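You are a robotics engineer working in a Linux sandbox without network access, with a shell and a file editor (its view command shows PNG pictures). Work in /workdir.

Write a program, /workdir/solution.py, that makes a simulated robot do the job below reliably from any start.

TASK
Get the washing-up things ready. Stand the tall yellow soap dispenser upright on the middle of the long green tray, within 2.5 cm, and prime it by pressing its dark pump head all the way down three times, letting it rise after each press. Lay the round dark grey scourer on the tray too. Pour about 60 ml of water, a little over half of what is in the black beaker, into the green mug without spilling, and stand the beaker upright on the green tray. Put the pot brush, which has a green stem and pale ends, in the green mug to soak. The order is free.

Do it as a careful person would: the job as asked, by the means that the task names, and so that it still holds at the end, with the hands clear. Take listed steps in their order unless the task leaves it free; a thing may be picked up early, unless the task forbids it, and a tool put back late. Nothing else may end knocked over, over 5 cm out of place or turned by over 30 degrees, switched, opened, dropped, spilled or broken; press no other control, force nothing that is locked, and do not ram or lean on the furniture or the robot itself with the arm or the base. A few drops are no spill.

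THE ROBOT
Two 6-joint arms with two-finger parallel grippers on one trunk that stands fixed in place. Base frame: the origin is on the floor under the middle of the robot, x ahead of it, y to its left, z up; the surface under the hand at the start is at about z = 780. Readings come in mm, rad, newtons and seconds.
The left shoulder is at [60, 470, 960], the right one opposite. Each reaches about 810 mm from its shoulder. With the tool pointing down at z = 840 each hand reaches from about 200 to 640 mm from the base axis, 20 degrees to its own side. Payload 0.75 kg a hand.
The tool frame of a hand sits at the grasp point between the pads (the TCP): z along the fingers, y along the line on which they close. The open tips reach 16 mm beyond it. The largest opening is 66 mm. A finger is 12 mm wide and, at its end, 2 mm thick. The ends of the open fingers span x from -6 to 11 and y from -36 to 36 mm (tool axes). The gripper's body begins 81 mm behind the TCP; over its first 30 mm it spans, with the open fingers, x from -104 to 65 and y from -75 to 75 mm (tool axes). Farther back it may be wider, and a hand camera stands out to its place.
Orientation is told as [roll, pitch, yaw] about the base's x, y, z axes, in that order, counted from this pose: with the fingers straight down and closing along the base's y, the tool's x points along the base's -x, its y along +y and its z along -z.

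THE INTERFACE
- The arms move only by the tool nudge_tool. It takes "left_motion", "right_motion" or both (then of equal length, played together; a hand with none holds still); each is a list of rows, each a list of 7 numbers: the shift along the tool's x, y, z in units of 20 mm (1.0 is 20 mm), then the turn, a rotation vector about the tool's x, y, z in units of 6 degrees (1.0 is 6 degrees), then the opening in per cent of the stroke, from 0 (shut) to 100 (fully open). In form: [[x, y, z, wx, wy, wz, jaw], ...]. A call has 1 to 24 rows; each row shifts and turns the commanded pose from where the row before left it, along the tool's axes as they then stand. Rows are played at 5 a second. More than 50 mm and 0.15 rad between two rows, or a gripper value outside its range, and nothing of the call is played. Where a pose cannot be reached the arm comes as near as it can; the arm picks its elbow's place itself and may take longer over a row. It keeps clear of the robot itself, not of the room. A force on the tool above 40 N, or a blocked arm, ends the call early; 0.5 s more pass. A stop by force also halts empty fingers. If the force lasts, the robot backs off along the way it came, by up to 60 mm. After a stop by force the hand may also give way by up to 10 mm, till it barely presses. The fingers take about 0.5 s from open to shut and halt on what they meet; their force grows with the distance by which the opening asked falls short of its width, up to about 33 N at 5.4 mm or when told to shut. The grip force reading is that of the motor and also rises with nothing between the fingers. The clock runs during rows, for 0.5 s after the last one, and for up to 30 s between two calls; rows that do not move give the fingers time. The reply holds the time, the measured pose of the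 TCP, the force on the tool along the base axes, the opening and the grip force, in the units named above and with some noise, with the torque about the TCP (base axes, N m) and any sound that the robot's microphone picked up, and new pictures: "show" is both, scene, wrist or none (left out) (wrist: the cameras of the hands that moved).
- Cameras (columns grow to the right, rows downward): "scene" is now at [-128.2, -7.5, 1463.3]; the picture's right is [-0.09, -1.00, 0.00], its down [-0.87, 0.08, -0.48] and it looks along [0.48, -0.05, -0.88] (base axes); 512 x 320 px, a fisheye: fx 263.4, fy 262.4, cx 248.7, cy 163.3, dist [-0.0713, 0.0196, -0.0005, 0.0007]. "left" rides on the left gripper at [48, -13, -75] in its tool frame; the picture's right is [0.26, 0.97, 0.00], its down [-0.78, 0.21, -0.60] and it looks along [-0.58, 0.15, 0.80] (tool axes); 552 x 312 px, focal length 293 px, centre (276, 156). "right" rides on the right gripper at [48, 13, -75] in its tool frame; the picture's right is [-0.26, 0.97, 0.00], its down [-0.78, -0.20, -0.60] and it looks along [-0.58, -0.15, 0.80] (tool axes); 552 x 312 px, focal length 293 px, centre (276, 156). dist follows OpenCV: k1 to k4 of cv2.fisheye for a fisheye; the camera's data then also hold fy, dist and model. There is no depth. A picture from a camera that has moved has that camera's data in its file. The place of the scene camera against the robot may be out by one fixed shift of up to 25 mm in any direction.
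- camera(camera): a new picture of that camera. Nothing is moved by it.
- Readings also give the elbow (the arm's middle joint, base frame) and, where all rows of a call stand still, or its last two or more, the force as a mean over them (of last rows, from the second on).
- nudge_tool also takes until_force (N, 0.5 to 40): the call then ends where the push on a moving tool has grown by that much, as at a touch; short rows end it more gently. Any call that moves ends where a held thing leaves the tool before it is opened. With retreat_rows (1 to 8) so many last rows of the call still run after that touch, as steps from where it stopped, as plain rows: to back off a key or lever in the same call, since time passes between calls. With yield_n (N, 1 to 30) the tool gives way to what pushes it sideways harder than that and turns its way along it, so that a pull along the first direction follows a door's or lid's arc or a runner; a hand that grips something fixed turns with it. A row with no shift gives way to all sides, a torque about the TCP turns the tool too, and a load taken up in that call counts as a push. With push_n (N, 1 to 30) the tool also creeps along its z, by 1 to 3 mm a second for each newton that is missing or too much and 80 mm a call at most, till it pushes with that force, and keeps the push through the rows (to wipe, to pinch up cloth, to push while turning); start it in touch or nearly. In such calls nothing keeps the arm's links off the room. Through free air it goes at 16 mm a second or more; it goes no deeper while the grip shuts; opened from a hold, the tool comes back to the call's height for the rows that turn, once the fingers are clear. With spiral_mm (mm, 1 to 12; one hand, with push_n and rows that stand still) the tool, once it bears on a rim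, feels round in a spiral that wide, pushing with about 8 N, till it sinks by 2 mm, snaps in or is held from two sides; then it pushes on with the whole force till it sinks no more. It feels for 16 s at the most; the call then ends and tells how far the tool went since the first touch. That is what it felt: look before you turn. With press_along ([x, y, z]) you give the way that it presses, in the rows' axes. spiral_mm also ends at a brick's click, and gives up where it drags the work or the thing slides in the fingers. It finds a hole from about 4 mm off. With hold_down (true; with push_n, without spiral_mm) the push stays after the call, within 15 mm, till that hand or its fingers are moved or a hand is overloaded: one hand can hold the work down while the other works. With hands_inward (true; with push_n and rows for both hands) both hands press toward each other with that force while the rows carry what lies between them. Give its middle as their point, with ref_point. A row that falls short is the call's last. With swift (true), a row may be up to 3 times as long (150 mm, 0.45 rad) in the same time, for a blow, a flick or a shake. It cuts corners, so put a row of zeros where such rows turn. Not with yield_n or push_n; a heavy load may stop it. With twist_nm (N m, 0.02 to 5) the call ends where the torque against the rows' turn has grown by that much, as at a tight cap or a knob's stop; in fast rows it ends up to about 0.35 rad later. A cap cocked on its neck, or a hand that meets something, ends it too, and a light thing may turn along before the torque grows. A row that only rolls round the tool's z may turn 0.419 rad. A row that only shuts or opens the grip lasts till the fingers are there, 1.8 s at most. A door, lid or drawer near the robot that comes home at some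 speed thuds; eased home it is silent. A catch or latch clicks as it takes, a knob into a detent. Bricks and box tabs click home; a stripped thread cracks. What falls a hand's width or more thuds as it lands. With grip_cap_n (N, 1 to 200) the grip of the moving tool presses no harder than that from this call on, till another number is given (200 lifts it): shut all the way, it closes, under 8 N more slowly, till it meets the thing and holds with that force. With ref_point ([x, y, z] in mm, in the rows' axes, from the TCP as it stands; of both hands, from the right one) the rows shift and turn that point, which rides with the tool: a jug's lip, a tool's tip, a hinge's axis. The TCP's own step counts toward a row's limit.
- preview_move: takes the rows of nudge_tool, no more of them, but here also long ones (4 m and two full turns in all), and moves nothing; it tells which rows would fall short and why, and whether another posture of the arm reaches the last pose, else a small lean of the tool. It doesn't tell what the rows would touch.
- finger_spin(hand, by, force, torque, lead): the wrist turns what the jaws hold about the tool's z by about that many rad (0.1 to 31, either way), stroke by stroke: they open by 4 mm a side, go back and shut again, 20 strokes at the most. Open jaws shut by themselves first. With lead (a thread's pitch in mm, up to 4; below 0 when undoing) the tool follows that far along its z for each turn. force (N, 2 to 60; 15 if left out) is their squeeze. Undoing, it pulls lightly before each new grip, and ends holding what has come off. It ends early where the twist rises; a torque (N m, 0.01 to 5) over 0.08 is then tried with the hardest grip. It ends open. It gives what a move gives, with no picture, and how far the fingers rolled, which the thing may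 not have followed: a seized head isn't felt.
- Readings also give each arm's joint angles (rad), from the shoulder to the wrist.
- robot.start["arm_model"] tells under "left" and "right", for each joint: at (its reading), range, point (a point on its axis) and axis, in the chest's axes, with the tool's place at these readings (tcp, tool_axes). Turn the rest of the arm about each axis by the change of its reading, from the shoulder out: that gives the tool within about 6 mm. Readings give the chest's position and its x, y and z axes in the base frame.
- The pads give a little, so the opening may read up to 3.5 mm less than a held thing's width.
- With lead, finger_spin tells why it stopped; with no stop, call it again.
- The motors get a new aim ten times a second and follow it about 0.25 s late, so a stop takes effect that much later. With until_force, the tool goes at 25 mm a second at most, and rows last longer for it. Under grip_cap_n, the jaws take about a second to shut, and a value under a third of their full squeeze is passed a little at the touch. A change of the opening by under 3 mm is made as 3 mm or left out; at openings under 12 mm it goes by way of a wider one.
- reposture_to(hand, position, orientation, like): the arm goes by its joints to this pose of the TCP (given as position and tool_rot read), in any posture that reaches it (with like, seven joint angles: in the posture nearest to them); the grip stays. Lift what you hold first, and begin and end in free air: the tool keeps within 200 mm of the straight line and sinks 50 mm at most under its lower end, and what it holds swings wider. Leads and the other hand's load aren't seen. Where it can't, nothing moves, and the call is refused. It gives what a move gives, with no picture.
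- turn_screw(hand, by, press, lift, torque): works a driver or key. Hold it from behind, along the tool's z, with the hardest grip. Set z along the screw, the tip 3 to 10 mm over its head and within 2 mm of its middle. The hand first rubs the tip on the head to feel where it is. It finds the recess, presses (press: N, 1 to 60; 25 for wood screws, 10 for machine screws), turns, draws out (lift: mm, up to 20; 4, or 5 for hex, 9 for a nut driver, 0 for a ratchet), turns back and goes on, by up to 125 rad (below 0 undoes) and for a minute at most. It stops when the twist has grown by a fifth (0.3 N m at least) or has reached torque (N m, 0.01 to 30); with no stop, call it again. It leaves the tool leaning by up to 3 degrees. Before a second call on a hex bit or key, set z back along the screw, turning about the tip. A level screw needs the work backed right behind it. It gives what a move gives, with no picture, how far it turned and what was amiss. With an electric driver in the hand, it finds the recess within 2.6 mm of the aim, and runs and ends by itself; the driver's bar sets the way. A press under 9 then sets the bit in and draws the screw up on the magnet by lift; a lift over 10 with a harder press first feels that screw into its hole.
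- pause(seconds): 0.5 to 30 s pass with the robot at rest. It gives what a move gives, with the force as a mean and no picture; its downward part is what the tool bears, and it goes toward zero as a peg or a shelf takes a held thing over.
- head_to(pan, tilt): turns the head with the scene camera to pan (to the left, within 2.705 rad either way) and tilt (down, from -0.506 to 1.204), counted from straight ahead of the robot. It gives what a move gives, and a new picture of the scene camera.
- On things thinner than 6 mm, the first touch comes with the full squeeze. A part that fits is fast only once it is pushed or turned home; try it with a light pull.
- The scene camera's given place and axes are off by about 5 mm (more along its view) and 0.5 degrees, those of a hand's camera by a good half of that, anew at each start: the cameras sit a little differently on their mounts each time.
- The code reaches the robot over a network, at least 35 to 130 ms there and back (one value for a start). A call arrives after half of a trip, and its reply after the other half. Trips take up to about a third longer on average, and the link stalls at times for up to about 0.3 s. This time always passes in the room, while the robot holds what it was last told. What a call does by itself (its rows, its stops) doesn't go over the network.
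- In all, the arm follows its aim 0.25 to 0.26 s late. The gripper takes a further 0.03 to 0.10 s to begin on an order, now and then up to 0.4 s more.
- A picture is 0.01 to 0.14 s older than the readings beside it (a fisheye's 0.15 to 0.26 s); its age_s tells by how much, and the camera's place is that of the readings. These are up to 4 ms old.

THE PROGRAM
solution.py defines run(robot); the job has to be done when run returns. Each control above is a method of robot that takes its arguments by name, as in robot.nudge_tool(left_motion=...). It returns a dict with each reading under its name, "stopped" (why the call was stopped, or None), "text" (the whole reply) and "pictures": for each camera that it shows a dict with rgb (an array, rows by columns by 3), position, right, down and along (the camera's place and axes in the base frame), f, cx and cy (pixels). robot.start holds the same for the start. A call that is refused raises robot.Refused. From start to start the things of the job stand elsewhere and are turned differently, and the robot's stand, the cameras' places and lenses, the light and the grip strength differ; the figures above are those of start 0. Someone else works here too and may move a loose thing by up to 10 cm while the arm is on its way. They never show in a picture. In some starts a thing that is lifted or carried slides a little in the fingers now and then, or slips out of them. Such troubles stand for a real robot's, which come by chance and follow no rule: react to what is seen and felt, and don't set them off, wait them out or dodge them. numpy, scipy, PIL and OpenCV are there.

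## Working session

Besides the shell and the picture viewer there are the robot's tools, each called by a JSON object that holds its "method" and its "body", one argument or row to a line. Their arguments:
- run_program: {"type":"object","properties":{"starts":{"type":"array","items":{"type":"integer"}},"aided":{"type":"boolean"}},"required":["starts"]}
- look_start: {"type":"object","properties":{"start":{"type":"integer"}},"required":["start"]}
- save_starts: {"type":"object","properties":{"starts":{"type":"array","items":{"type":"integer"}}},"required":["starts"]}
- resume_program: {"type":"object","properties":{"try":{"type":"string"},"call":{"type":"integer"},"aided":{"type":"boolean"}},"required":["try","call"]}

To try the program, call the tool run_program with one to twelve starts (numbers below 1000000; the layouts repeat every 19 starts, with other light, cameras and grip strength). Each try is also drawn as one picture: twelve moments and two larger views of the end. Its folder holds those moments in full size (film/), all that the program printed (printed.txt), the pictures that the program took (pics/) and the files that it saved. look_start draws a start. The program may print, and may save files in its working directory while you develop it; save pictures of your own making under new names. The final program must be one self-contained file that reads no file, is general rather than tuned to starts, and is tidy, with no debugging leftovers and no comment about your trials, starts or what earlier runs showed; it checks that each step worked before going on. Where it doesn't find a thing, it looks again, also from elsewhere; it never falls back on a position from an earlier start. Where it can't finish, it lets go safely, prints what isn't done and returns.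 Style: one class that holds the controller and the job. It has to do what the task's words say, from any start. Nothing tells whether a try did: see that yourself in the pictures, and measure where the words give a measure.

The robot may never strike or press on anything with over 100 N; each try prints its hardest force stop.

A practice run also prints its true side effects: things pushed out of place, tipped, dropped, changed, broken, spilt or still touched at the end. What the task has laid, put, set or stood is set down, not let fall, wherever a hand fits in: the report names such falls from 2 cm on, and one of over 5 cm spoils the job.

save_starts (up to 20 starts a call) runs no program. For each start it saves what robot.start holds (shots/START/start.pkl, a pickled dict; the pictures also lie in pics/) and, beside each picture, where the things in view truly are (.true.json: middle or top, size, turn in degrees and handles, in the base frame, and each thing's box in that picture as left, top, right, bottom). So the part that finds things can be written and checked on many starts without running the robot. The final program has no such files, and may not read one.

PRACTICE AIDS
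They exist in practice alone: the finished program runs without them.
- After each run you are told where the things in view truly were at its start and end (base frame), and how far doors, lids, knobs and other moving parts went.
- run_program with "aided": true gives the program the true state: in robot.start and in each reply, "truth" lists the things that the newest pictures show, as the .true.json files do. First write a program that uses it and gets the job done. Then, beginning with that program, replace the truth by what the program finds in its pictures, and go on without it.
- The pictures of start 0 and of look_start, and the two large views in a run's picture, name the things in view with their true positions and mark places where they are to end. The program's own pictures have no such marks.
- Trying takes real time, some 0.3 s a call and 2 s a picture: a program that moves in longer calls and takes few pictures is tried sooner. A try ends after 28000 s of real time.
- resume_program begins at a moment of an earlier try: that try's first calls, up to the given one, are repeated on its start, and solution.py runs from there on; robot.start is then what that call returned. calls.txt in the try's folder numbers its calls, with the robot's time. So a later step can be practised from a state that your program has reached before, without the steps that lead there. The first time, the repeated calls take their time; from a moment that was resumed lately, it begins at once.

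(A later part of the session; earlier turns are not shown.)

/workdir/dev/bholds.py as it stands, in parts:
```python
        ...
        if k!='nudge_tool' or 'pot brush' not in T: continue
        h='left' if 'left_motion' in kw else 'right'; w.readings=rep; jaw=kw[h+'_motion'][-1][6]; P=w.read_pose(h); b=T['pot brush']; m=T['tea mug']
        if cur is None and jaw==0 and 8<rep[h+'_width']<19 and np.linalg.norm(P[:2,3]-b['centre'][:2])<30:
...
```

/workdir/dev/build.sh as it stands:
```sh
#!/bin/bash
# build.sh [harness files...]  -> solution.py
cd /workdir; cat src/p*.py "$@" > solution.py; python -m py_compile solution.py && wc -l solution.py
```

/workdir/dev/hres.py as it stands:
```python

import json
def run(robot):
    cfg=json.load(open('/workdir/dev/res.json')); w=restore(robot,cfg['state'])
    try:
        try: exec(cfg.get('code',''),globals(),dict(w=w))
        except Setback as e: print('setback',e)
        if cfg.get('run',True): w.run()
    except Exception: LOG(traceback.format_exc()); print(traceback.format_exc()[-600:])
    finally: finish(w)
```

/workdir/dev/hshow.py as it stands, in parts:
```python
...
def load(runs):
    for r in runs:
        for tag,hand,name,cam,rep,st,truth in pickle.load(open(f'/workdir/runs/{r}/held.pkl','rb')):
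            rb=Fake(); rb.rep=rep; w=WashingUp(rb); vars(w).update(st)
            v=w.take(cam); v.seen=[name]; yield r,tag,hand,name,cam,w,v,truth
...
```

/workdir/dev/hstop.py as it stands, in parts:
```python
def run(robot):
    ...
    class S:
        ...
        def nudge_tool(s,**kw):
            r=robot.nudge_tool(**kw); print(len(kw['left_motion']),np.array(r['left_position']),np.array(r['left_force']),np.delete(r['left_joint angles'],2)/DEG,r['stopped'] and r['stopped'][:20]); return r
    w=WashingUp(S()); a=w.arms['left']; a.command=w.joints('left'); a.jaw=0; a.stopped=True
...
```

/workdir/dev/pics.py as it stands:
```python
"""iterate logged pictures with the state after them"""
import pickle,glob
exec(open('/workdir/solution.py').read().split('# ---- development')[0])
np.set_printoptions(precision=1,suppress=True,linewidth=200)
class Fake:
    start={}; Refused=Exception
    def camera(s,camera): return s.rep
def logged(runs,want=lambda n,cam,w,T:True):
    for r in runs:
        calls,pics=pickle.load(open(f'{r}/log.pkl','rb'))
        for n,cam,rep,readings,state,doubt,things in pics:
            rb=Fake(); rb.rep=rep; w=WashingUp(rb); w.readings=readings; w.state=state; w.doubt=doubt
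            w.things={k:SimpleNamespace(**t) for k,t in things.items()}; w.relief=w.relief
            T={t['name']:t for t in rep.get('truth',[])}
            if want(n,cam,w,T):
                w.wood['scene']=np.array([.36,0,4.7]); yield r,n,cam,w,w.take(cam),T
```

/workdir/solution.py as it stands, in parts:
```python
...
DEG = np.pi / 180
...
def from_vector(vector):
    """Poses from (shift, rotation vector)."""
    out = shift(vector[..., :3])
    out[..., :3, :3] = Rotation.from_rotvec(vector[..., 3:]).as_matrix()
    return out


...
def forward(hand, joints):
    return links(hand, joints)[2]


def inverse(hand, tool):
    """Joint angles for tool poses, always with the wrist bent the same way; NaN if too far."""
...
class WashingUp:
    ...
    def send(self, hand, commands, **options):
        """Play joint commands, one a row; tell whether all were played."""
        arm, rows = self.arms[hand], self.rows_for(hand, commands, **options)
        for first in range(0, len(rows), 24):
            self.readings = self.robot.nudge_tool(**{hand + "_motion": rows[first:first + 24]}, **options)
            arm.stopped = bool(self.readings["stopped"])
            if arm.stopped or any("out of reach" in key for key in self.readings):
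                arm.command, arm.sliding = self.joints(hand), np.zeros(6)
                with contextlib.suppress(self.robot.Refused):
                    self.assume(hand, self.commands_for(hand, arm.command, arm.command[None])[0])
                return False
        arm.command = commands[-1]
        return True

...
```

```bash
cd /workdir; sed -n 215,240p runs/041_start33/log.txt | cut -c1-150; python - <<'E'
import pickle,numpy as np
np.set_printoptions(precision=1,suppress=True,linewidth=200)
__name__='x'; exec(open('/workdir/solution.py').read())
calls,pics=pickle.load(open('/workdir/runs/041_start33/log.pkl','rb'))
P=None
for i in range(150,215):
    k,kw,r=calls[i-1]
    if k!='nudge_tool' or 'left_motion' not in kw: continue
    q=np.delete(r['left_joint angles'],2)
    if P is not None:
        for row in kw['left_motion']: P=P@from_vector(np.array(row[:6])*np.repeat([20,6*DEG],3))
    if r['stopped']: P=forward('left',q); print(i,'stop',[l for l in r['text'].split('\n') if 'back' in l or 'gave' in l]); continue
    if P is not None: print(i,'cmd-meas',(inverse('left',P)-q)/DEG,r['left_force'])
E
```

```text
193  jaw l 66 66.1
194   TRUE mug loose [-5.  3.  4.] tilt 7.0 w None z 4.5
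194   TRUE brush loose [-25.  12.   4.] tilt 27.0 w None z 8.0
194  glide l 6 at [447. -74. 957.] miss [  0.3   0.5 -34. ] q [  65.   42.   81. -118.   42.  128.] w 66.1
195   TRUE mug loose [ 7. -2. -4.] tilt 0.0 w None z 0.5
195   TRUE brush loose [ 34. -28.  -2.] tilt 22.0 w None z 6.0
196  glide l 2 at [ 295.  455. 1170.] miss [  4.8 -14.7  -9.9] q [  7. -18.  88.  -4. 112.   5.] w 66.1
196 TAKE_STOCK
197 look scene tra 0.96/0.5 dis 0.90/0.5 mug 0.80/0.8 bea 0.82/1.0 bru 0.53/0.4 sco 0.85/0.4  | dis[8.8 1.8] bru[18.  -7.1] MOVED ['brush [ 31.  -18. 
197 BRING dispenser right cost 0.8 dip 3
199  glide r 1 at [ 429.  -57. 1029.] miss [-2.3 -0.4 -0.2] q [49. 37. 40. -3. 93. 27.] w 66.1
200 look right tra 0.91/0.4 dis 0.84/0.6 bea 0.57/0.7 sco 0.99/0.4  | bru[17.7 -7.1]
200 EXAMINE right dispenser
201  glide r 1 at [ 410. -131. 1066.] miss [-1.1  3.1  2.8] q [ 44.  26.  52.   1. 100.   6.] w 66.1
202 look right tra 0.91/0.4 dis 0.65/0.8 mug 0.77/0.4 bea 0.64/1.0 bru 0.40/0.5 sco 0.92/0.6  | bru[18.8 -5.4]
202 PICK_UP dispenser right cost 0.6 dip 15
204  glide r 2 at [ 429. -111.  997.] miss [-1.3  1.5  0.5] q [  58.   12.  117. -111.   43.  135.] w 66.1
205 look scene tra 0.92/0.4 mug 0.89/0.8 bea 0.82/1.0  | bru[18.8 -5.4]
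206 look right   | bru[18.8 -5.4]
207  glide r 3 at [ 456. -103.  989.] miss [-0.3  1.4 -0.7] q [  55.   17.  113. -114.   42.  136.] w 66.1
208 look right   | bru[18.8 -5.4]
209  glide r 3 at [490. -96. 980.] miss [-0.2 -1.3 -0.1] q [  52.   21.  107. -116.   39.  136.] w 66.1
210  jaw r 0 22.3
211  glide r 3 at [ 490.  -96. 1009.] miss [ 0.1 -1.7 -6.3] q [  52.   18.  105. -109.   36.  128.] w 22.3
212   grip dispenser 0.11/0.0
212 look scene tra 0.92/0.4 mug 0.83/0.8 bea 0.83/1.0 bru 0.26/0.3  | dis[-1.4 -0.4] bru[19.3 -5.2]
156 stop []
157 stop []
158 stop []
159 stop []
160 stop []
161 stop []
162 stop []
163 stop []
164 stop []
165 stop []
166 stop []
167 stop []
168 cmd-meas [-0.2 -5.6 -0.9  0.4 -0.2 -0.3] [16.1, -26.8, -24.9]
169 cmd-meas [-0.2 -4.6  1.  -0.4 -0.   0.5] [-2.8, 6.6, 10.2]
174 cmd-meas [-0.2 -3.7  0.4  1.6 -0.9 -1. ] [9.9, -14.2, 10.6]
175 cmd-meas [-0.1 -7.7 -1.7  0.2 -0.1 -0.5] [-0.4, -3.0, -10.6]
176 cmd-meas [-0.2 -4.9  0.2  0.6 -0.1 -0.7] [8.2, -11.6, 6.0]
177 cmd-meas [-0.2 -4.1  0.3  1.2 -0.2 -1.1] [3.2, -4.4, 10.0]
178 cmd-meas [-0.1 -8.4 -1.3  0.1  0.2 -0.2] [-1.0, 0.5, -12.0]
179 cmd-meas [-0.3 -5.5 -0.9  1.3 -0.3 -1.3] [9.9, -15.6, 1.0]
180 cmd-meas [-0.2 -8.7 -1.1  0.4 -0.1 -0.8] [3.4, -6.5, -11.3]
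181 cmd-meas [-0.2 -6.7 -0.5  0.2 -0.  -0.4] [-0.2, 0.4, -2.4]
182 cmd-meas [-0.2 -6.7 -0.5  0.2 -0.  -0.4] [-0.3, -0.5, -1.7]
183 cmd-meas [-0.2 -9.5 -1.1 -0.5  0.1  0.5] [8.2, -14.1, -16.2]
184 cmd-meas [-0.1 -6.7 -1.6  1.1 -0.1 -1.6] [11.0, -19.8, -6.7]
185 cmd-meas [-0.3 -8.9 -1.6  0.1 -0.5 -0.1] [4.0, -10.2, -15.0]
186 cmd-meas [-0.2 -6.9 -0.6  0.1  0.  -0.5] [8.4, -15.7, -5.4]
187 cmd-meas [-0.2 -6.9 -0.6  0.1  0.  -0.5] [8.7, -14.2, -4.8]
188 cmd-meas [-0.4 -4.2 -0.6  0.1 -0.5  0. ] [-8.2, 14.4, 8.2]
189 cmd-meas [-0.4 -4.1 -0.4  0.5 -0.2  0.1] [-2.6, 3.7, 8.0]
190 cmd-meas [-0.4 -3.9 -0.3  0.7 -0.3  0. ] [-0.2, 0.3, 10.1]
191 cmd-meas [-0.3 -3.6 -0.3  1.2 -0.3 -0.5] [2.8, -5.0, 10.2]
192 cmd-meas [-0.3 -4.5 -0.7  1.9 -0.9 -2. ] [2.0, -5.6, 5.4]
193 cmd-meas [-0.3 -4.5 -0.7  1.6 -0.8 -1.8] [0.0, -0.1, -0.6]
194 cmd-meas [ 0.1 -6.3 -0.   0.3 -0.  -0.4] [8.9, -16.3, -1.1]
195 cmd-meas [-1.1 -6.2 -0.9  1.5 -0.4 -0.8] [4.5, -3.7, -6.2]
196 cmd-meas [-7.5 -3.6 -0.7  4.8  0.1 -5.6] [0.4, -0.7, -9.0]
```

```bash
cd /workdir; dev/build.sh dev/hlog.py; cp -r src dev/src_v5
```

```text
1735 solution.py
```

{"method": "run_program", "body": {
  "starts": [23,33,19,20,21,28,29,31],
  "aided": true
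}}

```text
start 23: the program ran to its end; ended at 326 s after 219 calls; force stops 0; side effects: none; picture: runs/054_start23/film.png
truly, at the start (base frame, mm): soap dispenser middle [534.0, 330.0, 887.0], turned -63.0 degrees; sponge tray middle [635.0, 58.0, 788.0], turned 76.0 degrees; soap pump middle [518.0, 322.0, 1024.0], slid to -0.0 (shut 0.0, open 14.0); steel scourer middle [533.0, -248.0, 793.0], turned -135.0 degrees; beaker middle [376.0, 106.0, 823.0], turned -91.0 degrees; tea mug middle [449.0, -15.0, 828.0], turned -159.0 degrees; pot brush middle [459.0, -135.0, 839.0], turned 164.0 degrees; floor fan vanes middle [12.0, -736.0, 990.0], turned to 0.0 degrees (shut 0.0, open 180.0)
truly, at the end (base frame, mm): soap dispenser middle [626.0, 53.0, 891.0], turned -90.0 degrees; sponge tray middle [635.0, 58.0, 788.0], turned 76.0 degrees; soap pump middle [609.0, 53.0, 1028.0], slid to -0.0 (shut 0.0, open 14.0); steel scourer middle [619.0, -12.0, 797.0], turned -133.0 degrees; beaker middle [653.0, 127.0, 827.0], turned -61.0 degrees; tea mug middle [449.0, -15.0, 828.0], turned -159.0 degrees; pot brush middle [465.0, -12.0, 843.0], turned -155.0 degrees; water jug middle [400.0, 510.0, 845.0], turned -90.0 degrees; floor fan vanes middle [12.0, -736.0, 990.0], turned to 0.0 degrees (shut 0.0, open 180.0)
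truly, parts that move: soap pump slides from 0 (shut) to 14 (open) mm: -0 at the start, -0 to 14 on the way, -0 at the end; floor fan vanes turns from 0 (shut) to 180 (open) degrees: 0 at the start, 0 to 0 on the way, 0 at the end; cartridge lock lever slides from 0 (shut) to 28 (open) mm: 27.7 at the start, 27.7 to 27.7 on the way, 27.7 at the end; table stove knob turns from 0 (shut) to 150 (open) degrees: 0 at the start, 0 to 0 on the way, 0 at the end; rice cooker cook key slides from 0 (shut) to 2 (open) mm: -0 at the start, -0 to -0 on the way, -0 at the end; rice cooker lid turns from 0 (shut) to 100 (open) degrees: -0 at the start, -0 to -0 on the way, -0 at the end; cartridge cover turns from 0 (shut) to 115 (open) degrees: -0 at the start, -0 to -0 on the way, -0 at the end; sesame mill crank turns from 0 (shut) to 360 (open) degrees: -0 at the start, -0 to -0 on the way, -0 at the end
All is done.
disL slid:dis@26:17 regrip:dis@28:15 slid:dis@29:11 beaL beaker 112.3ml mug 60.3ml bruR regrip:bru@114:11 slid:bru@115:10 regrip:bru@122:8 scoR calls 219 t 326 cpu 28

start 33: the program ran to its end; ended at 330 s after 222 calls; force stops 0; side effects: none; picture: runs/054_start33/film.png
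truly, at the start (base frame, mm): soap dispenser middle [445.0, 168.0, 887.0], turned 162.0 degrees; sponge tray middle [594.0, -17.0, 788.0], turned -69.0 degrees; soap pump middle [451.0, 184.0, 1024.0], slid to -0.0 (shut 0.0, open 14.0); steel scourer middle [477.0, -363.0, 793.0], turned 121.0 degrees; beaker middle [377.0, 61.0, 823.0], turned -41.0 degrees; tea mug middle [406.0, -93.0, 828.0], turned -71.0 degrees; pot brush middle [295.0, -188.0, 839.0], turned 65.0 degrees; water jug middle [400.0, 409.0, 845.0], turned -90.0 degrees
truly, at the end (base frame, mm): soap dispenser middle [593.0, -19.0, 891.0], turned 168.0 degrees; sponge tray middle [593.0, -18.0, 788.0], turned -69.0 degrees; soap pump middle [597.0, -2.0, 1028.0], slid to -0.0 (shut 0.0, open 14.0); steel scourer middle [621.0, -82.0, 797.0], turned 116.0 degrees; beaker middle [563.0, 52.0, 827.0], turned 6.0 degrees; tea mug middle [406.0, -93.0, 828.0], turned -71.0 degrees; pot brush middle [399.0, -80.0, 843.0], turned 48.0 degrees; water jug middle [400.0, 409.0, 845.0], turned -90.0 degrees
truly, parts that move: soap pump slides from 0 (shut) to 14 (open) mm: -0 at the start, -0 to 14 on the way, -0 at the end; table stove knob turns from 0 (shut) to 150 (open) degrees: 0 at the start, 0 to 0 on the way, 0 at the end; cartridge lock lever slides from 0 (shut) to 28 (open) mm: 27.7 at the start, 27.7 to 27.7 on the way, 27.7 at the end; cartridge cover turns from 0 (shut) to 115 (open) degrees: -0 at the start, -0 to -0 on the way, -0 at the end; rice cooker cook key slides from 0 (shut) to 2 (open) mm: -0 at the start, -0 to -0 on the way, -0 at the end; rice cooker lid turns from 0 (shut) to 100 (open) degrees: -0 at the start, -0 to -0 on the way, -0 at the end
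All is done.
scoR beaR beaker 112.4ml mug 59.5ml bruR disL calls 222 t 330 cpu 29

start 19: the program ran to its end; ended at 314 s after 220 calls; force stops 0; side effects: none; picture: runs/054_start19/film.png
truly, at the start (base frame, mm): soap dispenser middle [476.0, 229.0, 887.0], turned 54.0 degrees; sponge tray middle [587.0, 39.0, 788.0], turned -96.0 degrees; soap pump middle [490.0, 219.0, 1024.0], slid to -0.0 (shut 0.0, open 14.0); steel scourer middle [471.0, -138.0, 793.0], turned 129.0 degrees; beaker middle [431.0, 49.0, 823.0], turned -144.0 degrees; tea mug middle [306.0, -39.0, 828.0], turned 158.0 degrees; pot brush middle [238.0, -229.0, 839.0], turned -111.0 degrees; small pot middle [350.0, -750.0, 818.0], turned -90.0 degrees
truly, at the end (base frame, mm): soap dispenser middle [584.0, 37.0, 891.0], turned 44.0 degrees; sponge tray middle [587.0, 40.0, 788.0], turned -95.0 degrees; soap pump middle [596.0, 25.0, 1028.0], slid to -0.0 (shut 0.0, open 14.0); steel scourer middle [578.0, -36.0, 797.0], turned 105.0 degrees; beaker middle [599.0, 111.0, 827.0], turned -116.0 degrees; tea mug middle [306.0, -39.0, 828.0], turned 158.0 degrees; pot brush middle [322.0, -41.0, 843.0], turned -121.0 degrees; water jug middle [350.0, 510.0, 845.0], turned -90.0 degrees
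truly, parts that move: soap pump slides from 0 (shut) to 14 (open) mm: -0 at the start, -0 to 14 on the way, -0 at the end; rice cooker cook key slides from 0 (shut) to 2 (open) mm: -0 at the start, -0 to -0 on the way, -0 at the end; table stove knob turns from 0 (shut) to 150 (open) degrees: 0 at the start, 0 to 0 on the way, 0 at the end; cartridge lock lever slides from 0 (shut) to 28 (open) mm: 27.7 at the start, 27.7 to 27.7 on the way, 27.7 at the end; cartridge cover turns from 0 (shut) to 115 (open) degrees: -0 at the start, -0 to -0 on the way, -0 at the end; sesame mill crank turns from 0 (shut) to 360 (open) degrees: -0 at the start, -0 to -0 on the way, -0 at the end; salad spinner lid turns from 0 (shut) to 100 (open) degrees: -0 at the start, -0 to -0 on the way, -0 at the end; rice cooker lid turns from 0 (shut) to 100 (open) degrees: -0 at the start, -0 to -0 on the way, -0 at the end
All is done.
scoR disL beaL beaker 113.3ml mug 59.6ml bruR calls 220 t 314 cpu 28

start 20: the program ran to its end; ended at 334 s after 219 calls; force stops 0; side effects: none; picture: runs/054_start20/film.png
truly, at the start (base frame, mm): soap dispenser middle [534.0, 292.0, 887.0], turned -13.0 degrees; sponge tray middle [613.0, 61.0, 788.0], turned 80.0 degrees; soap pump middle [530.0, 275.0, 1024.0], slid to -0.0 (shut 0.0, open 14.0); steel scourer middle [538.0, -259.0, 793.0], turned 155.0 degrees; beaker middle [483.0, 196.0, 823.0], turned -26.0 degrees; tea mug middle [390.0, 22.0, 828.0], turned 136.0 degrees; pot brush middle [412.0, -193.0, 839.0], turned 36.0 degrees; floor fan vanes middle [62.0, -736.0, 990.0], turned to 0.0 degrees (shut 0.0, open 180.0)
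truly, at the end (base frame, mm): soap dispenser middle [609.0, 60.0, 891.0], turned -30.0 degrees; sponge tray middle [613.0, 61.0, 788.0], turned 80.0 degrees; soap pump middle [601.0, 45.0, 1028.0], slid to -0.0 (shut 0.0, open 14.0); steel scourer middle [599.0, -12.0, 797.0], turned 123.0 degrees; beaker middle [628.0, 136.0, 827.0], turned -35.0 degrees; tea mug middle [390.0, 22.0, 828.0], turned 136.0 degrees; pot brush middle [402.0, 12.0, 843.0], turned 53.0 degrees; water jug middle [450.0, 510.0, 845.0], turned -90.0 degrees; floor fan vanes middle [62.0, -736.0, 990.0], turned to 0.0 degrees (shut 0.0, open 180.0)
truly, parts that move: soap pump slides from 0 (shut) to 14 (open) mm: -0 at the start, -0 to 14 on the way, -0 at the end; floor fan vanes turns from 0 (shut) to 180 (open) degrees: 0 at the start, 0 to 0 on the way, 0 at the end; cartridge lock lever slides from 0 (shut) to 28 (open) mm: 27.7 at the start, 27.7 to 27.7 on the way, 27.7 at the end; table stove knob turns from 0 (shut) to 150 (open) degrees: 0 at the start, 0 to 0 on the way, 0 at the end; rice cooker cook key slides from 0 (shut) to 2 (open) mm: -0 at the start, -0 to -0 on the way, -0 at the end; cartridge cover turns from 0 (shut) to 115 (open) degrees: -0 at the start, -0 to -0 on the way, -0 at the end; rice cooker lid turns from 0 (shut) to 100 (open) degrees: -0 at the start, -0 to -0 on the way, -0 at the end; spinner basket turns from 0 (shut) to 360 (open) degrees: 0 at the start, 0 to 0 on the way, 0 at the end
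All is done.
beaL beaker 113.2ml mug 54.8ml bruR disL scoR calls 219 t 334 cpu 27

start 21: the program ran to its end; ended at 336 s after 220 calls; force stops 0; side effects: none; picture: runs/054_start21/film.png
truly, at the start (base frame, mm): soap dispenser middle [421.0, 154.0, 887.0], turned 80.0 degrees; sponge tray middle [550.0, -9.0, 788.0], turned 86.0 degrees; soap pump middle [438.0, 151.0, 1024.0], slid to -0.0 (shut 0.0, open 14.0); steel scourer middle [463.0, -291.0, 793.0], turned 89.0 degrees; beaker middle [410.0, 256.0, 823.0], turned -70.0 degrees; tea mug middle [319.0, 13.0, 828.0], turned -152.0 degrees; pot brush middle [394.0, -124.0, 839.0], turned 177.0 degrees; water jug middle [350.0, 459.0, 845.0], turned -90.0 degrees; rice measure middle [540.0, 520.0, 815.0], turned -90.0 degrees
truly, at the end (base frame, mm): soap dispenser middle [552.0, -9.0, 891.0], turned 65.0 degrees; sponge tray middle [551.0, -9.0, 788.0], turned 86.0 degrees; soap pump middle [568.0, -16.0, 1028.0], slid to -0.0 (shut 0.0, open 14.0); steel scourer middle [542.0, -82.0, 797.0], turned 80.0 degrees; beaker middle [553.0, 68.0, 827.0], turned -48.0 degrees; tea mug middle [321.0, 18.0, 828.0], turned -149.0 degrees; pot brush middle [337.0, 28.0, 843.0], turned -143.0 degrees; water jug middle [350.0, 459.0, 845.0], turned -90.0 degrees
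truly, parts that move: soap pump slides from 0 (shut) to 14 (open) mm: -0 at the start, -0 to 14 on the way, -0 at the end; table stove knob turns from 0 (shut) to 150 (open) degrees: 0 at the start, 0 to 0 on the way, 0 at the end; cartridge lock lever slides from 0 (shut) to 28 (open) mm: 27.7 at the start, 27.7 to 27.7 on the way, 27.7 at the end; cartridge cover turns from 0 (shut) to 115 (open) degrees: -0 at the start, -0 to -0 on the way, -0 at the end; rice cooker cook key slides from 0 (shut) to 2 (open) mm: -0 at the start, -0 to -0 on the way, -0 at the end; rice cooker lid turns from 0 (shut) to 100 (open) degrees: -0 at the start, -0 to -0 on the way, -0 at the end; sesame mill crank turns from 0 (shut) to 360 (open) degrees: -0 at the start, -0 to -0 on the way, -0 at the end
All is done.
scoR disL beaL beaker 111.3ml mug 59.7ml bruR calls 220 t 335 cpu 27

start 28: the program ran to its end; ended at 387 s after 269 calls; force stops 0; side effects: none; picture: runs/054_start28/film.png
truly, at the start (base frame, mm): soap dispenser middle [450.0, 287.0, 887.0], turned -157.0 degrees; sponge tray middle [600.0, 66.0, 788.0], turned 105.0 degrees; soap pump middle [443.0, 303.0, 1024.0], slid to -0.0 (shut 0.0, open 14.0); steel scourer middle [379.0, -231.0, 793.0], turned -148.0 degrees; beaker middle [412.0, 132.0, 823.0], turned 15.0 degrees; tea mug middle [299.0, 84.0, 828.0], turned 81.0 degrees; pot brush middle [352.0, -43.0, 839.0], turned 71.0 degrees; small pot middle [350.0, -750.0, 818.0], turned -90.0 degrees
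truly, at the end (base frame, mm): soap dispenser middle [593.0, 66.0, 891.0], turned -158.0 degrees; sponge tray middle [602.0, 68.0, 788.0], turned 106.0 degrees; soap pump middle [587.0, 83.0, 1028.0], slid to -0.0 (shut 0.0, open 14.0); steel scourer middle [615.0, -2.0, 797.0], turned 179.0 degrees; beaker middle [580.0, 139.0, 827.0], turned 27.0 degrees; tea mug middle [299.0, 84.0, 828.0], turned 81.0 degrees; pot brush middle [299.0, 69.0, 843.0], turned 55.0 degrees; water jug middle [350.0, 510.0, 845.0], turned -90.0 degrees
truly, parts that move: soap pump slides from 0 (shut) to 14 (open) mm: -0 at the start, -0 to 14 on the way, -0 at the end; table stove knob turns from 0 (shut) to 150 (open) degrees: 0 at the start, 0 to 0 on the way, 0 at the end; cartridge lock lever slides from 0 (shut) to 28 (open) mm: 27.7 at the start, 27.7 to 27.7 on the way, 27.7 at the end; cartridge cover turns from 0 (shut) to 115 (open) degrees: -0 at the start, -0 to -0 on the way, -0 at the end; sesame mill crank turns from 0 (shut) to 360 (open) degrees: -0 at the start, -0 to -0 on the way, -0 at the end; rice cooker cook key slides from 0 (shut) to 2 (open) mm: -0 at the start, -0 to -0 on the way, -0 at the end; rice cooker lid turns from 0 (shut) to 100 (open) degrees: -0 at the start, -0 to -0 on the way, -0 at the end
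Trying again: the right hand cannot get to its goal.
Trying again: the right hand cannot get to its goal.
Trying again: the right hand cannot get to its goal.
Trying again: the right hand cannot get to its goal.
All is done.
scoR disL beaL beaker 112.9ml mug 53.4ml bruR slid:bru@149:15 regrip:bru@151:42 slid:bru@152:26 slid:bru@159:10 bruR regrip:bru@199:18 slid:bru@200:18 regrip:bru@208:19 slid:bru@209:18 calls 269 t 387 cpu 35

start 29: the program ran to its end; ended at 308 s after 219 calls; force stops 0; side effects: none; picture: runs/054_start29/film.png
truly, at the start (base frame, mm): soap dispenser middle [497.0, 68.0, 887.0], turned -95.0 degrees; sponge tray middle [605.0, -39.0, 788.0], turned 99.0 degrees; soap pump middle [480.0, 70.0, 1024.0], slid to -0.0 (shut 0.0, open 14.0); steel scourer middle [478.0, -216.0, 793.0], turned 74.0 degrees; beaker middle [324.0, 103.0, 823.0], turned -50.0 degrees; tea mug middle [409.0, -58.0, 828.0], turned -11.0 degrees; pot brush middle [291.0, -201.0, 839.0], turned 134.0 degrees; water jug middle [350.0, 410.0, 845.0], turned -90.0 degrees; rice measure middle [540.0, 470.0, 815.0], turned -90.0 degrees
truly, at the end (base frame, mm): soap dispenser middle [605.0, -41.0, 891.0], turned -106.0 degrees; sponge tray middle [606.0, -38.0, 788.0], turned 99.0 degrees; soap pump middle [589.0, -36.0, 1028.0], slid to -0.0 (shut 0.0, open 14.0); steel scourer middle [615.0, -111.0, 797.0], turned 63.0 degrees; beaker middle [596.0, 38.0, 827.0], turned -24.0 degrees; tea mug middle [409.0, -58.0, 828.0], turned -11.0 degrees; pot brush middle [393.0, -54.0, 843.0], turned 51.0 degrees; water jug middle [350.0, 410.0, 845.0], turned -90.0 degrees
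truly, parts that move: soap pump slides from 0 (shut) to 14 (open) mm: -0 at the start, -0 to 14 on the way, -0 at the end; table stove knob turns from 0 (shut) to 150 (open) degrees: 0 at the start, 0 to 0 on the way, 0 at the end; cartridge lock lever slides from 0 (shut) to 28 (open) mm: 27.7 at the start, 27.7 to 27.7 on the way, 27.7 at the end; cartridge cover turns from 0 (shut) to 115 (open) degrees: -0 at the start, -0 to -0 on the way, -0 at the end; rice cooker cook key slides from 0 (shut) to 2 (open) mm: -0 at the start, -0 to -0 on the way, -0 at the end; rice cooker lid turns from 0 (shut) to 100 (open) degrees: -0 at the start, -0 to -0 on the way, -0 at the end; sesame mill crank turns from 0 (shut) to 360 (open) degrees: -0 at the start, -0 to -0 on the way, -0 at the end
All is done.
scoR disL beaL beaker 111.7ml mug 65.4ml bruR calls 219 t 308 cpu 28

start 31: the program ran to its end; ended at 364 s after 241 calls; force stops 0; side effects: none; picture: runs/054_start31/film.png
truly, at the start (base frame, mm): soap dispenser middle [434.0, 283.0, 887.0], turned 130.0 degrees; sponge tray middle [639.0, 58.0, 788.0], turned -82.0 degrees; soap pump middle [447.0, 294.0, 1024.0], slid to -0.0 (shut 0.0, open 14.0); steel scourer middle [508.0, -302.0, 793.0], turned -176.0 degrees; beaker middle [448.0, 190.0, 823.0], turned -97.0 degrees; tea mug middle [399.0, -39.0, 828.0], turned -136.0 degrees; pot brush middle [325.0, -240.0, 839.0], turned -60.0 degrees; water jug middle [400.0, 460.0, 845.0], turned -90.0 degrees
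truly, at the end (base frame, mm): soap dispenser middle [634.0, 57.0, 891.0], turned 132.0 degrees; sponge tray middle [638.0, 57.0, 788.0], turned -82.0 degrees; soap pump middle [647.0, 69.0, 1028.0], slid to -0.0 (shut 0.0, open 14.0); steel scourer middle [644.0, -15.0, 797.0], turned 132.0 degrees; beaker middle [621.0, 131.0, 827.0], turned -63.0 degrees; tea mug middle [399.0, -39.0, 828.0], turned -136.0 degrees; pot brush middle [408.0, -25.0, 843.0], turned -105.0 degrees; water jug middle [400.0, 460.0, 845.0], turned -90.0 degrees
truly, parts that move: soap pump slides from 0 (shut) to 14 (open) mm: -0 at the start, -0 to 14 on the way, -0 at the end; table stove knob turns from 0 (shut) to 150 (open) degrees: 0 at the start, 0 to 0 on the way, 0 at the end; cartridge lock lever slides from 0 (shut) to 28 (open) mm: 27.7 at the start, 27.7 to 27.7 on the way, 27.7 at the end; cartridge cover turns from 0 (shut) to 115 (open) degrees: -0 at the start, -0 to -0 on the way, -0 at the end; rice cooker lid turns from 0 (shut) to 100 (open) degrees: -0 at the start, -0 to -0 on the way, -0 at the end; rice cooker cook key slides from 0 (shut) to 2 (open) mm: -0 at the start, -0 to -0 on the way, -0 at the end; sesame mill crank turns from 0 (shut) to 360 (open) degrees: -0 at the start, -0 to -0 on the way, -0 at the end
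Trying again: the scourer has slipped from the fingers.
All is done.
scoR stop@27:stopped in r slid:sco@27:42 disL beaL beaker 113.9ml mug 55.5ml bruR scoR calls 241 t 364 cpu 32
```

```bash
cd /workdir; grep -h " grip " runs/054_*/log.txt | cut -c1-210; sed -n '/BRING brush/,/TAKE_STOCK/p' runs/054_start28/log.txt | cut -c1-170 | grep -v "look\|CONFIRM" | head -70; sed -n 20,48p runs/054_start31/log.txt | cut -c1-200
```

```text
 62   grip dispenser ['scene'] centre err [0.8 3.3 0.1] -> [0.8 3.3 0.1] true tilt 0 est 1
 70   grip dispenser ['scene', 'right'] centre err [2.3 2.7 1.6] -> [2.3 2.7 1.6] true tilt 0 est 0
149   grip brush ['scene'] centre err [-3.   1.4 -1. ] -> [-3.   1.4 -1. ] true tilt 1 est 0
157   grip brush ['scene', 'left'] centre err [-1.   1.7  1.3] -> [-1.   1.7  1.3] true tilt 1 est 0
 77   grip brush ['scene'] centre err [ 7.8 -4.5 -1.1] -> [ 7.8 -4.5 -1.1] true tilt 0 est 0
 85   grip brush ['scene', 'left'] centre err [ 5.2 -4.6  1.6] -> [ 5.2 -4.6  1.6] true tilt 1 est 0
118   grip dispenser ['scene'] centre err [-3.8  2.5  0.1] -> [-3.8  2.5  0.1] true tilt 0 est 1
126   grip dispenser ['scene', 'right'] centre err [-1.4  3.9  0.6] -> [-1.4  3.9  0.6] true tilt 0 est 0
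 62   grip dispenser ['scene'] centre err [-0.7  1.7 -0.2] -> [-0.7  1.7 -0.2] true tilt 1 est 1
 70   grip dispenser ['scene', 'right'] centre err [-0.1  2.7  0.8] -> [-0.1  2.7  0.8] true tilt 0 est 0
148   grip brush ['scene'] centre err [-0.7 -0.7 -0.9] -> [-0.7 -0.7 -0.9] true tilt 2 est 0
156   grip brush ['scene', 'left'] centre err [ 0.2 -2.5 -0.3] -> [ 0.2 -2.5 -0.3] true tilt 2 est 0
 28   grip dispenser ['scene'] CHANGED foot [-11.2  -1.4 -10.1] [-1.4 -3.4 -0. ] centre err [ 6.6  2.5 15. ] -> [2.3 1.9 4.5] true tilt 5 est 5
 37   grip dispenser ['scene', 'right'] centre err [2.7 2.2 6.1] -> [2.7 2.2 6.1] true tilt 1 est 1
114   grip brush ['scene'] CHANGED foot [ -1.2   0.4 -11.2] [ 0.  -1.3  0. ] centre err [-2.7  1.1  0.1] -> [ -2.7   1.1 -11.1] true tilt 0 est 1
122   grip brush ['scene', 'left'] CHANGED foot [3.3 1.5 6.6] [-0.   1.3 -0. ] centre err [ -1.4  -1.5 -10.3] -> [ 0.7 -0.5 -3.8] true tilt 2 est 2
 65   grip dispenser ['scene'] centre err [ 2.3  3.4 -0.2] -> [ 2.3  3.4 -0.2] true tilt 0 est 0
 73   grip dispenser ['scene', 'right'] centre err [2.5 2.8 0.1] -> [2.5 2.8 0.1] true tilt 1 est 0
151   grip brush ['scene'] CHANGED foot [ 11.1  37.9 -13.4] [ -0.  -19.6   0.1] centre err [ -2.7 -11.    5.8] -> [  2.8   7.9 -11. ] true tilt 22 est 20
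153   grip brush ['scene'] centre err [  2.9   7.  -11. ] -> [  2.9   7.  -11. ] true tilt 22 est 20
155   grip brush ['scene'] centre err [  2.9   7.  -12. ] -> [  2.9   7.  -12. ] true tilt 22 est 20
157   grip brush ['scene'] centre err [  2.9   7.  -12. ] -> [  2.9   7.  -12. ] true tilt 22 est 20
165   grip brush ['scene', 'left'] centre err [  5.6  -1.3 -14.1] -> [  5.6  -1.3 -14.1] true tilt 3 est 0
199   grip brush ['scene'] CHANGED foot [  7.9   2.7 -16.5] [-0.  -3.6 -0. ] centre err [ 2.9  0.5 -0.2] -> [  7.3   1.9 -16.8] true tilt 2 est 3
208   grip brush ['scene', 'left'] CHANGED foot [-3.6 -5.  17.7] [0.  1.9 0. ] centre err [  4.4   4.6 -16.2] -> [2.  1.1 1.4] true tilt 4 est 2
 62   grip dispenser ['scene'] centre err [-0.  -0.  -0.8] -> [-0.  -0.  -0.8] true tilt 0 est 0
 69   grip dispenser ['scene', 'right'] centre err [0.8 0.9 2.4] -> [0.8 0.9 2.4] true tilt 1 est 0
149   grip brush ['scene'] centre err [-0.7  1.3 -0.3] -> [-0.7  1.3 -0.3] true tilt 0 est 0
158   grip brush ['scene', 'left'] centre err [ 3.3  0.4 -0.1] -> [ 3.3  0.4 -0.1] true tilt 0 est 0
 51   grip dispenser ['scene'] centre err [ 2.2  2.8 -0.3] -> [ 2.2  2.8 -0.3] true tilt 1 est 0
 60   grip dispenser ['scene', 'right'] centre err [ 2.1 -0.7  2.1] -> [ 2.1 -0.7  2.1] true tilt 1 est 1
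138   grip brush ['scene'] centre err [-0.2  1.1 -0.3] -> [-0.2  1.1 -0.3] true tilt 0 est 0
147   grip brush ['scene', 'left'] centre err [3.8 0.4 0.5] -> [3.8 0.4 0.5] true tilt 1 est 1
112   grip brush ['scene'] centre err [ 1.6  2.1 -0.8] -> [ 1.6  2.1 -0.8] true tilt 1 est 0
120   grip brush ['scene', 'left'] centre err [2.5 2.2 0.6] -> [2.5 2.2 0.6] true tilt 1 est 0
154   grip dispenser ['scene'] centre err [-2.7  1.1 -0.6] -> [-2.7  1.1 -0.6] true tilt 1 est 1
163   grip dispenser ['scene', 'right'] centre err [-2.3  0.9  0.3] -> [-2.3  0.9  0.3] true tilt 0 est 1
137 BRING brush right cost 0.0 dip 66
137 EXAMINE right mug
138  glide r 1 at [ 227.  -15. 1028.] miss [0.2 1.4 1.5] q [70. 24. 62.  1. 91.  6.] w 65.7
139 EXAMINE right brush
140  glide r 1 at [283. -94. 993.] miss [-1.2  1.2 -1.9] q [59. 15. 83.  1. 80.  5.] w 65.7
141 PICK_UP brush right cost 0.0 dip 66
142  glide r 1 at [342. -56. 938.] miss [-0.4 -1.2  1.4] q [ 52.  17.  93.  12.  47. -25.] w 65.7
145  glide r 2 at [345. -49. 919.] miss [-0.2 -1.5 -0.5] q [ 52.  20.  93.  13.  44. -26.] w 65.7
147  glide r 4 at [352. -30. 877.] miss [ 1.4 -0.2 -0.8] q [ 53.  27.  91.  13.  39. -26.] w 65.7
148  jaw r 0 11.6
149   TRUE brush in hand [ 4.  13.  -5.8] tilt 21.8 w 12.3 z 29.0
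149  glide r 3 at [351. -30. 912.] miss [-0.4 -1.1 -0.2] q [ 53.  24.  89.  12.  44. -25.] w 12.3
151   grip brush ['scene'] CHANGED foot [ 11.1  37.9 -13.4] [ -0.  -19.6   0.1] centre err [ -2.7 -11.    5.8] -> [  2.8   7.9 -11. ] true tilt 22 est 20
151 PUT_DOWN right
151 SETBACK in put_down the right hand cannot get to its goal
151 SETBACK in bring the right hand cannot get to its goal
152   TRUE brush in hand [ -5.5 -18.9  16.8] tilt 2.3 w None z 29.0
153   grip brush ['scene'] centre err [  2.9   7.  -11. ] -> [  2.9   7.  -11. ] true tilt 22 est 20
153 PUT_DOWN right
153 SETBACK in put_down the right hand cannot get to its goal
155   grip brush ['scene'] centre err [  2.9   7.  -12. ] -> [  2.9   7.  -12. ] true tilt 22 est 20
155 PUT_DOWN right
155 SETBACK in put_down the right hand cannot get to its goal
157   grip brush ['scene'] centre err [  2.9   7.  -12. ] -> [  2.9   7.  -12. ] true tilt 22 est 20
157 PUT_DOWN right
157 SETBACK in put_down the right hand cannot get to its goal
157 SET_ASIDE right
157 PUT_DOWN right
159   TRUE brush in hand [-2.5  9.5  3.3] tilt 2.9 w 12.3 z 57.0
159  glide r 2 at [359. -47. 936.] miss [ 0.7 -0.1 -2.4] q [56. 32. 66. -2. 78. 39.] w 12.3
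161  glide l 1 at [ 215.  228. 1218.] miss [-0.8 -0.7 -2. ] q [ 53. -12.  72.   8. 111. -17.] w 65.7
163  glide l 1 at [ 289.  469. 1179.] miss [-0.6 -0.7 -0.5] q [ -1. -20.  87.   3. 113.   3.] w 65.7
165   grip brush ['scene', 'left'] centre err [  5.6  -1.3 -14.1] -> [  5.6  -1.3 -14.1] true tilt 3 est 0
166  glide r 2 at [359. -46. 922.] miss [0.6 1.1 0.3] q [56. 33. 68. -2. 75. 39.] w 12.3
166 LOWER right
179  sink [4.7, 3.0, 4.4, 3.6, 4.6, 4.3, 3.9, 4.1, 3.3, 4.3, 1.6, 1.0, 0.5] drift [  3.4   4.  -43.2] z -15.1 F [6.7, 9.3, 12.6]
180 LET_GO right
181  jaw r 36 36.3
182  glide r 6 at [356. -46. 940.] miss [ 1.3 -0.1 -2. ] q [56. 31. 67. -2. 76. 39.] w 36.3
183  glide r 1 at [ 289. -470. 1178.] miss [-1.   0.2 -1.7] q [ -0. -20.  86.   1. 113.   2.] w 36.3
184  jaw r 66.0 66.0
184 TAKE_STOCK
185 BRING brush right cost 0.4 dip 52
185 EXAMINE right mug
186  glide r 1 at [ 181.  -14. 1081.] miss [ 2.3  2.5 -0.8] q [ 75.  23.  53.   0. 101.  26.] w 66.0
187 EXAMINE right brush
188  glide r 1 at [257. -97. 983.] miss [1.  0.2 0.6] q [64.  8. 95. -3. 68. 26.] w 66.0
189 PICK_UP brush right cost 0.7 dip 66
190  glide r 1 at [331. -52. 937.] miss [ 0.2 -1.   0.2] q [ 63.  19.  91. -19.  53.  55.] w 66.0
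193  glide r 2 at [340. -47. 920.] miss [1.  1.1 0.5] q [ 62.  22.  89. -19.  52.  55.] w 66.0
195  glide r 4 at [355. -42. 878.] miss [-1.3 -0.2  1.2] q [ 61.  27.  89. -21.  46.  56.] w 66.0
196  jaw r 0 12.5
197  glide r 3 at [356. -44. 911.] miss [-0.4 -2.9 -2.3] q [ 61.  25.  87. -19.  51.  54.] w 12.5
199   grip brush ['scene'] CHANGED foot [  7.9   2.7 -16.5] [-0.  -3.6 -0. ] centre err [ 2.9  0.5 -0.2] -> [  7.3   1.9 -16.8] true tilt 2 est 3
199 PUT_DOWN right
200   TRUE brush in hand [-6.7 -2.5 16.9] tilt -0.7 w 12.5 z 158.0
202  glide r 2 at [ 297.   75. 1028.] miss [-2.  -2.5 -0.9] q [67. 38. 41. -3. 81. 15.] w 12.5
204  glide l 1 at [ 264.  219. 1026.] miss [0.7 0.4 0.7] q [ 46. -11. 109.  10.  75. -42.] w 65.7
206  glide l 1 at [ 290.  471. 1180.] miss [0.2 0.7 0.4] q [ -1. -20.  87.   3. 113.   2.] w 65.7
208   grip brush ['scene', 'left'] CHANGED foot [-3.6 -5.  17.7] [0.  1.9 0. ] centre err [  4.4   4.6 -16.2] -> [2.  1.1 1.4] true tilt 4 est 2
209   TRUE brush in hand [  5.4   0.7 -17.4] tilt 1.2 w 12.5 z 149.0
209  glide r 1 at [ 302.   83. 1027.] miss [1.5 2.9 0.7] q [68. 38. 42. -4. 77. 16.] w 12.5
211  glide r 10 at [301.  80. 910.] miss [ 0.3 -0.   0.8] q [68. 38. 63. -5. 56. 17.] w 12.5
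211 LOWER right
221  sink [2.7, 3.5, 5.0, 4.1, 3.0, 3.8, 3.2, 1.9, 0.0, 0.2] drift [  1.7   4.1 -27.4] z 5.2 F [0.4, 2.5, 13.1]
222 LET_GO right
223  jaw r 36 35.6
224  glide r 6 at [287.  60. 940.] miss [ 0.3 -0.9  0.4] q [68. 32. 69. -5. 57. 19.] w 35.6
226  glide r 1 at [ 289. -470. 1179.] miss [-0.9  0.3 -0.9] q [ -0. -20.  86.   1. 113.   2.] w 35.6
227  jaw r 66.0 65.7
 19 look scene tra 0.94/1.0 dis 0.85/1.0 mug 0.89/1.0 bea 0.68/1.0 bru 0.71/1.0 sco 0.93/0.9  | sco[-4.9 -0.2]
 20 look right tra 0.73/0.9 dis 0.41/0.2 bea 0.81/0.6 sco 0.84/0.8  | sco[-5.6 -0.4]
 21  glide r 3 at [ 494. -336.  824.] miss [-0.4  0.2  0.1] q [  -0.   34.  105.   61.   56. -128.] w 65.9
 22 look right tra 0.74/0.9 dis 0.39/0.3 bea 0.86/0.6 sco 0.78/0.8  | sco[-5.3 -0.3]
 23  glide r 3 at [ 499. -308.  802.] miss [-0.1  1.6  0.1] q [   4.   37.  104.   65.   52. -130.] w 65.9
 24  jaw r 0 53.2
 25  glide r 3 at [ 500. -307.  836.] miss [-0.3  1.5 -1.1] q [   4.   33.  104.   62.   54. -125.] w 53.2
 26 look scene tra 0.96/1.0 dis 0.90/1.0 mug 0.88/1.0 bea 0.71/1.0 bru 0.70/1.0  | sco[-2.8 -0.7]
 26 PUT_DOWN right
 27   STOP stopped in row 10 (right hand): the held thing left the tool; the commanded pose is now the measured one []
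 27   TRUE scourer in hand [-19.2  -5.6 -36.4] tilt -0.9 w 0.0 z 0.0
 28 SETBACK in put_down the scourer has slipped from the fingers
 28 SETBACK in bring the scourer has slipped from the fingers
 28 LET_GO right
 29  jaw r 63 63.5
 30  glide r 6 at [ 501. -260.  882.] miss [0.7 1.  1.2] q [  12.   23.  109.   67.   42. -112.] w 63.5
 31  glide r 1 at [ 290. -469. 1178.] miss [-0.3  1.1 -1.5] q [  2. -19.  86.  -4. 112.   1.] w 63.5
 32  jaw r 66.0 63.5
 32 TAKE_STOCK
 33 look scene tra 0.95/1.0 dis 0.82/1.0 mug 0.88/1.0 bea 0.72/1.0 bru 0.70/1.0 sco!0.46/1.0  | sco[13.5  5. ]
 33 SEEK scourer
 34  glide r 1 at [ 402. -214. 1003.] miss [-0.5 -0.4  1. ] q [39. 13. 83. -5. 80. 24.] w 63.5
 35 look right tra!0.41/0.2 sco 0.97/1.0  |  MOVED ['scourer [-15.9  -4.7  -0.2]']
 36  glide r 1 at [ 290. -468. 1181.] miss [-0.1  2.1  0.5] q [  2. -19.  86.  -3. 112.   0.] w 63.5
 36 BRING dispenser left cost 0.3 dip 3
 37  glide l 1 at [ 487.  121. 1025.] miss [ 1.2  0.1 -3. ] q [40. 37. 44. -4. 92.  4.] w 65.9
 38 look left tra 0.96/0.9  | 
 38 EXAMINE left dispenser
 39  glide l 2 at [ 351.  298. 1063.] miss [ 0.3 -0.9 -0.2] q [31. -5. 95. -3. 89.  4.] w 65.9
```

```bash
cd /workdir; cat dev/bholds.py; python dev/bholds.py 054 041; python dev/drops.py runs/054* 2>&1 | tail -3; cat dev/drops.py
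```

```text
exec(open('/workdir/dev/pics.py').read())
import sys,os
for r in sorted(sum([glob.glob('runs/'+a+'_*') for a in sys.argv[1:]],[])):
    if not os.path.exists(r+'/log.pkl'): continue
    calls,pics=pickle.load(open(f'{r}/log.pkl','rb')); w=WashingUp(SimpleNamespace(start={})); cur=None; T={}
    for i,(k,kw,rep) in enumerate(calls,1):
        T.update({t['name']:t for t in rep.get('truth',[])})
        if k!='nudge_tool' or 'pot brush' not in T: continue
        h='left' if 'left_motion' in kw else 'right'; w.readings=rep; jaw=kw[h+'_motion'][-1][6]; P=w.read_pose(h); b=T['pot brush']; m=T['tea mug']
        if cur is None and jaw==0 and 8<rep[h+'_width']<19 and np.linalg.norm(P[:2,3]-b['centre'][:2])<30:
            az=np.arctan2(P[0,1]*-1,P[1,1]); cur=dict(h=h,i=i,dip=np.arcsin(-P[2,2])/DEG,w=rep[h+'_width'],rel=(b['yaw']-az/DEG+90)%360-90,t=[],m=np.array(m['centre']),mt=0,ws=[])
        elif cur and h==cur['h']:
            if jaw>0:
                print(r[5:],h[0],'dip %.0f rel %.0f w'%(cur['dip'],cur['rel']),cur['w'],min(cur['ws']),'tilt',cur['t'][:5],cur['t'][-1],'mug',np.array(m['centre'])-cur['m'],cur['mt']); cur=None
            else: cur['t'].append(b.get('tilt',0)); cur['mt']=max(cur['mt'],m.get('tilt',0)); cur['ws'].append(rep[h+'_width'])
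041_start22 r dip 66 rel 181 w 12.2 12.2 tilt [2, 2, 2, 2, 1] 1 mug [0. 0. 0.] 0
041_start23 r dip 53 rel 180 w 14.7 14.7 tilt [2, 3, 2, 2, 2] 1 mug [0. 0. 0.] 0
041_start24 r dip 77 rel 176 w 12.3 12.3 tilt [0, 0, 0, 0, 0] 1 mug [0. 0. 0.] 0
041_start25 r dip 35 rel 177 w 14.9 14.9 tilt [1, 1, 3, 4, 4] 2 mug [2. 2. 0.] 0
041_start26 r dip 79 rel 181 w 12.2 11.5 tilt [1, 1, 1, 1, 1] 0 mug [0. 0. 0.] 0
041_start27 r dip 41 rel -1 w 12.8 12.8 tilt [2, 2, 4, 2, 2] 2 mug [0. 2. 0.] 0
041_start30 r dip 79 rel 176 w 12.4 12.4 tilt [1, 0, 0, 0, 0] 2 mug [0. 0. 0.] 0
041_start33 r dip 80 rel 3 w 11.9 12.2 tilt [8, 7, 8, 11, 11] 8 mug [7. 7. 0.] 14
041_start33 r dip 37 rel -4 w 11.0 9.7 tilt [18, 18, 18, 17, 15] 15 mug [ 41. -11.   2.] 56
041_start33 r dip 37 rel 4 w 13.9 10.1 tilt [9, 8, 7, 9, 9] 5 mug [ -23. -105.    0.] 1
054_start19 r dip 78 rel 176 w 12.1 12.1 tilt [1, 1, 1, 1, 1] 0 mug [0. 0. 0.] 0
054_start20 r dip 68 rel -1 w 12.4 12.4 tilt [0, 1, 1, 1, 1] 0 mug [0. 0. 0.] 0
054_start21 r dip 66 rel 177 w 13.3 13.3 tilt [2, 2, 2, 2, 2] 3 mug [2. 5. 0.] 0
054_start23 r dip 54 rel 181 w 14.7 14.7 tilt [1, 0, 2, 1, 1] 1 mug [0. 0. 0.] 0
054_start28 r dip 65 rel 1 w 11.6 12.3 tilt [22, 12, 3, 3, 3] 0 mug [0. 0. 0.] 0
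054_start28 r dip 66 rel 3 w 12.5 12.5 tilt [2, 2, 3, 4, 2] 3 mug [0. 0. 0.] 0
054_start29 r dip 78 rel -0 w 12.1 12.1 tilt [0, 1, 0, 0, 0] 0 mug [0. 0. 0.] 0
054_start31 r dip 69 rel 176 w 12.4 12.2 tilt [0, 0, 0, 1, 0] 0 mug [0. 0. 0.] 0
054_start33 r dip 80 rel 3 w 12.2 12.2 tilt [1, 0, 1, 1, 1] 0 mug [0. 0. 0.] 0
    log=open(f'/workdir/runs/{run}/log.txt').read()
        ~~~~^^^^^^^^^^^^^^^^^^^^^^^^^^^^^^^^
FileNotFoundError: [Errno 2] No such file or directory: '/workdir/runs/runs/054_start19/log.txt'
import pickle,sys,re,cv2,numpy as np
ims=[]
for run in sys.argv[1:]:
    log=open(f'/workdir/runs/{run}/log.txt').read()
    calls,pics=pickle.load(open(f'/workdir/runs/{run}/log.pkl','rb'))
    n=int(re.search(r'(\d+) water mug',log).group(1))
    p=[p for p in pics if p[0]<=n][-1]
    im=p[2]['pictures'][p[1]]['rgb'][...,::-1].copy()
    g=im.astype(np.float32); im=np.uint8(np.clip(g+2*(g-cv2.GaussianBlur(g,(0,0),6)),0,255))
    cv2.putText(im,run,(3,12),0,.45,(255,255,0)); ims.append(cv2.resize(im,None,fx=1.2,fy=1.2))
while len(ims)%2: ims.append(0*ims[0])
cv2.imwrite('/workdir/m0.png',np.vstack([np.hstack(ims[i:i+2]) for i in range(0,len(ims),2)]))
```

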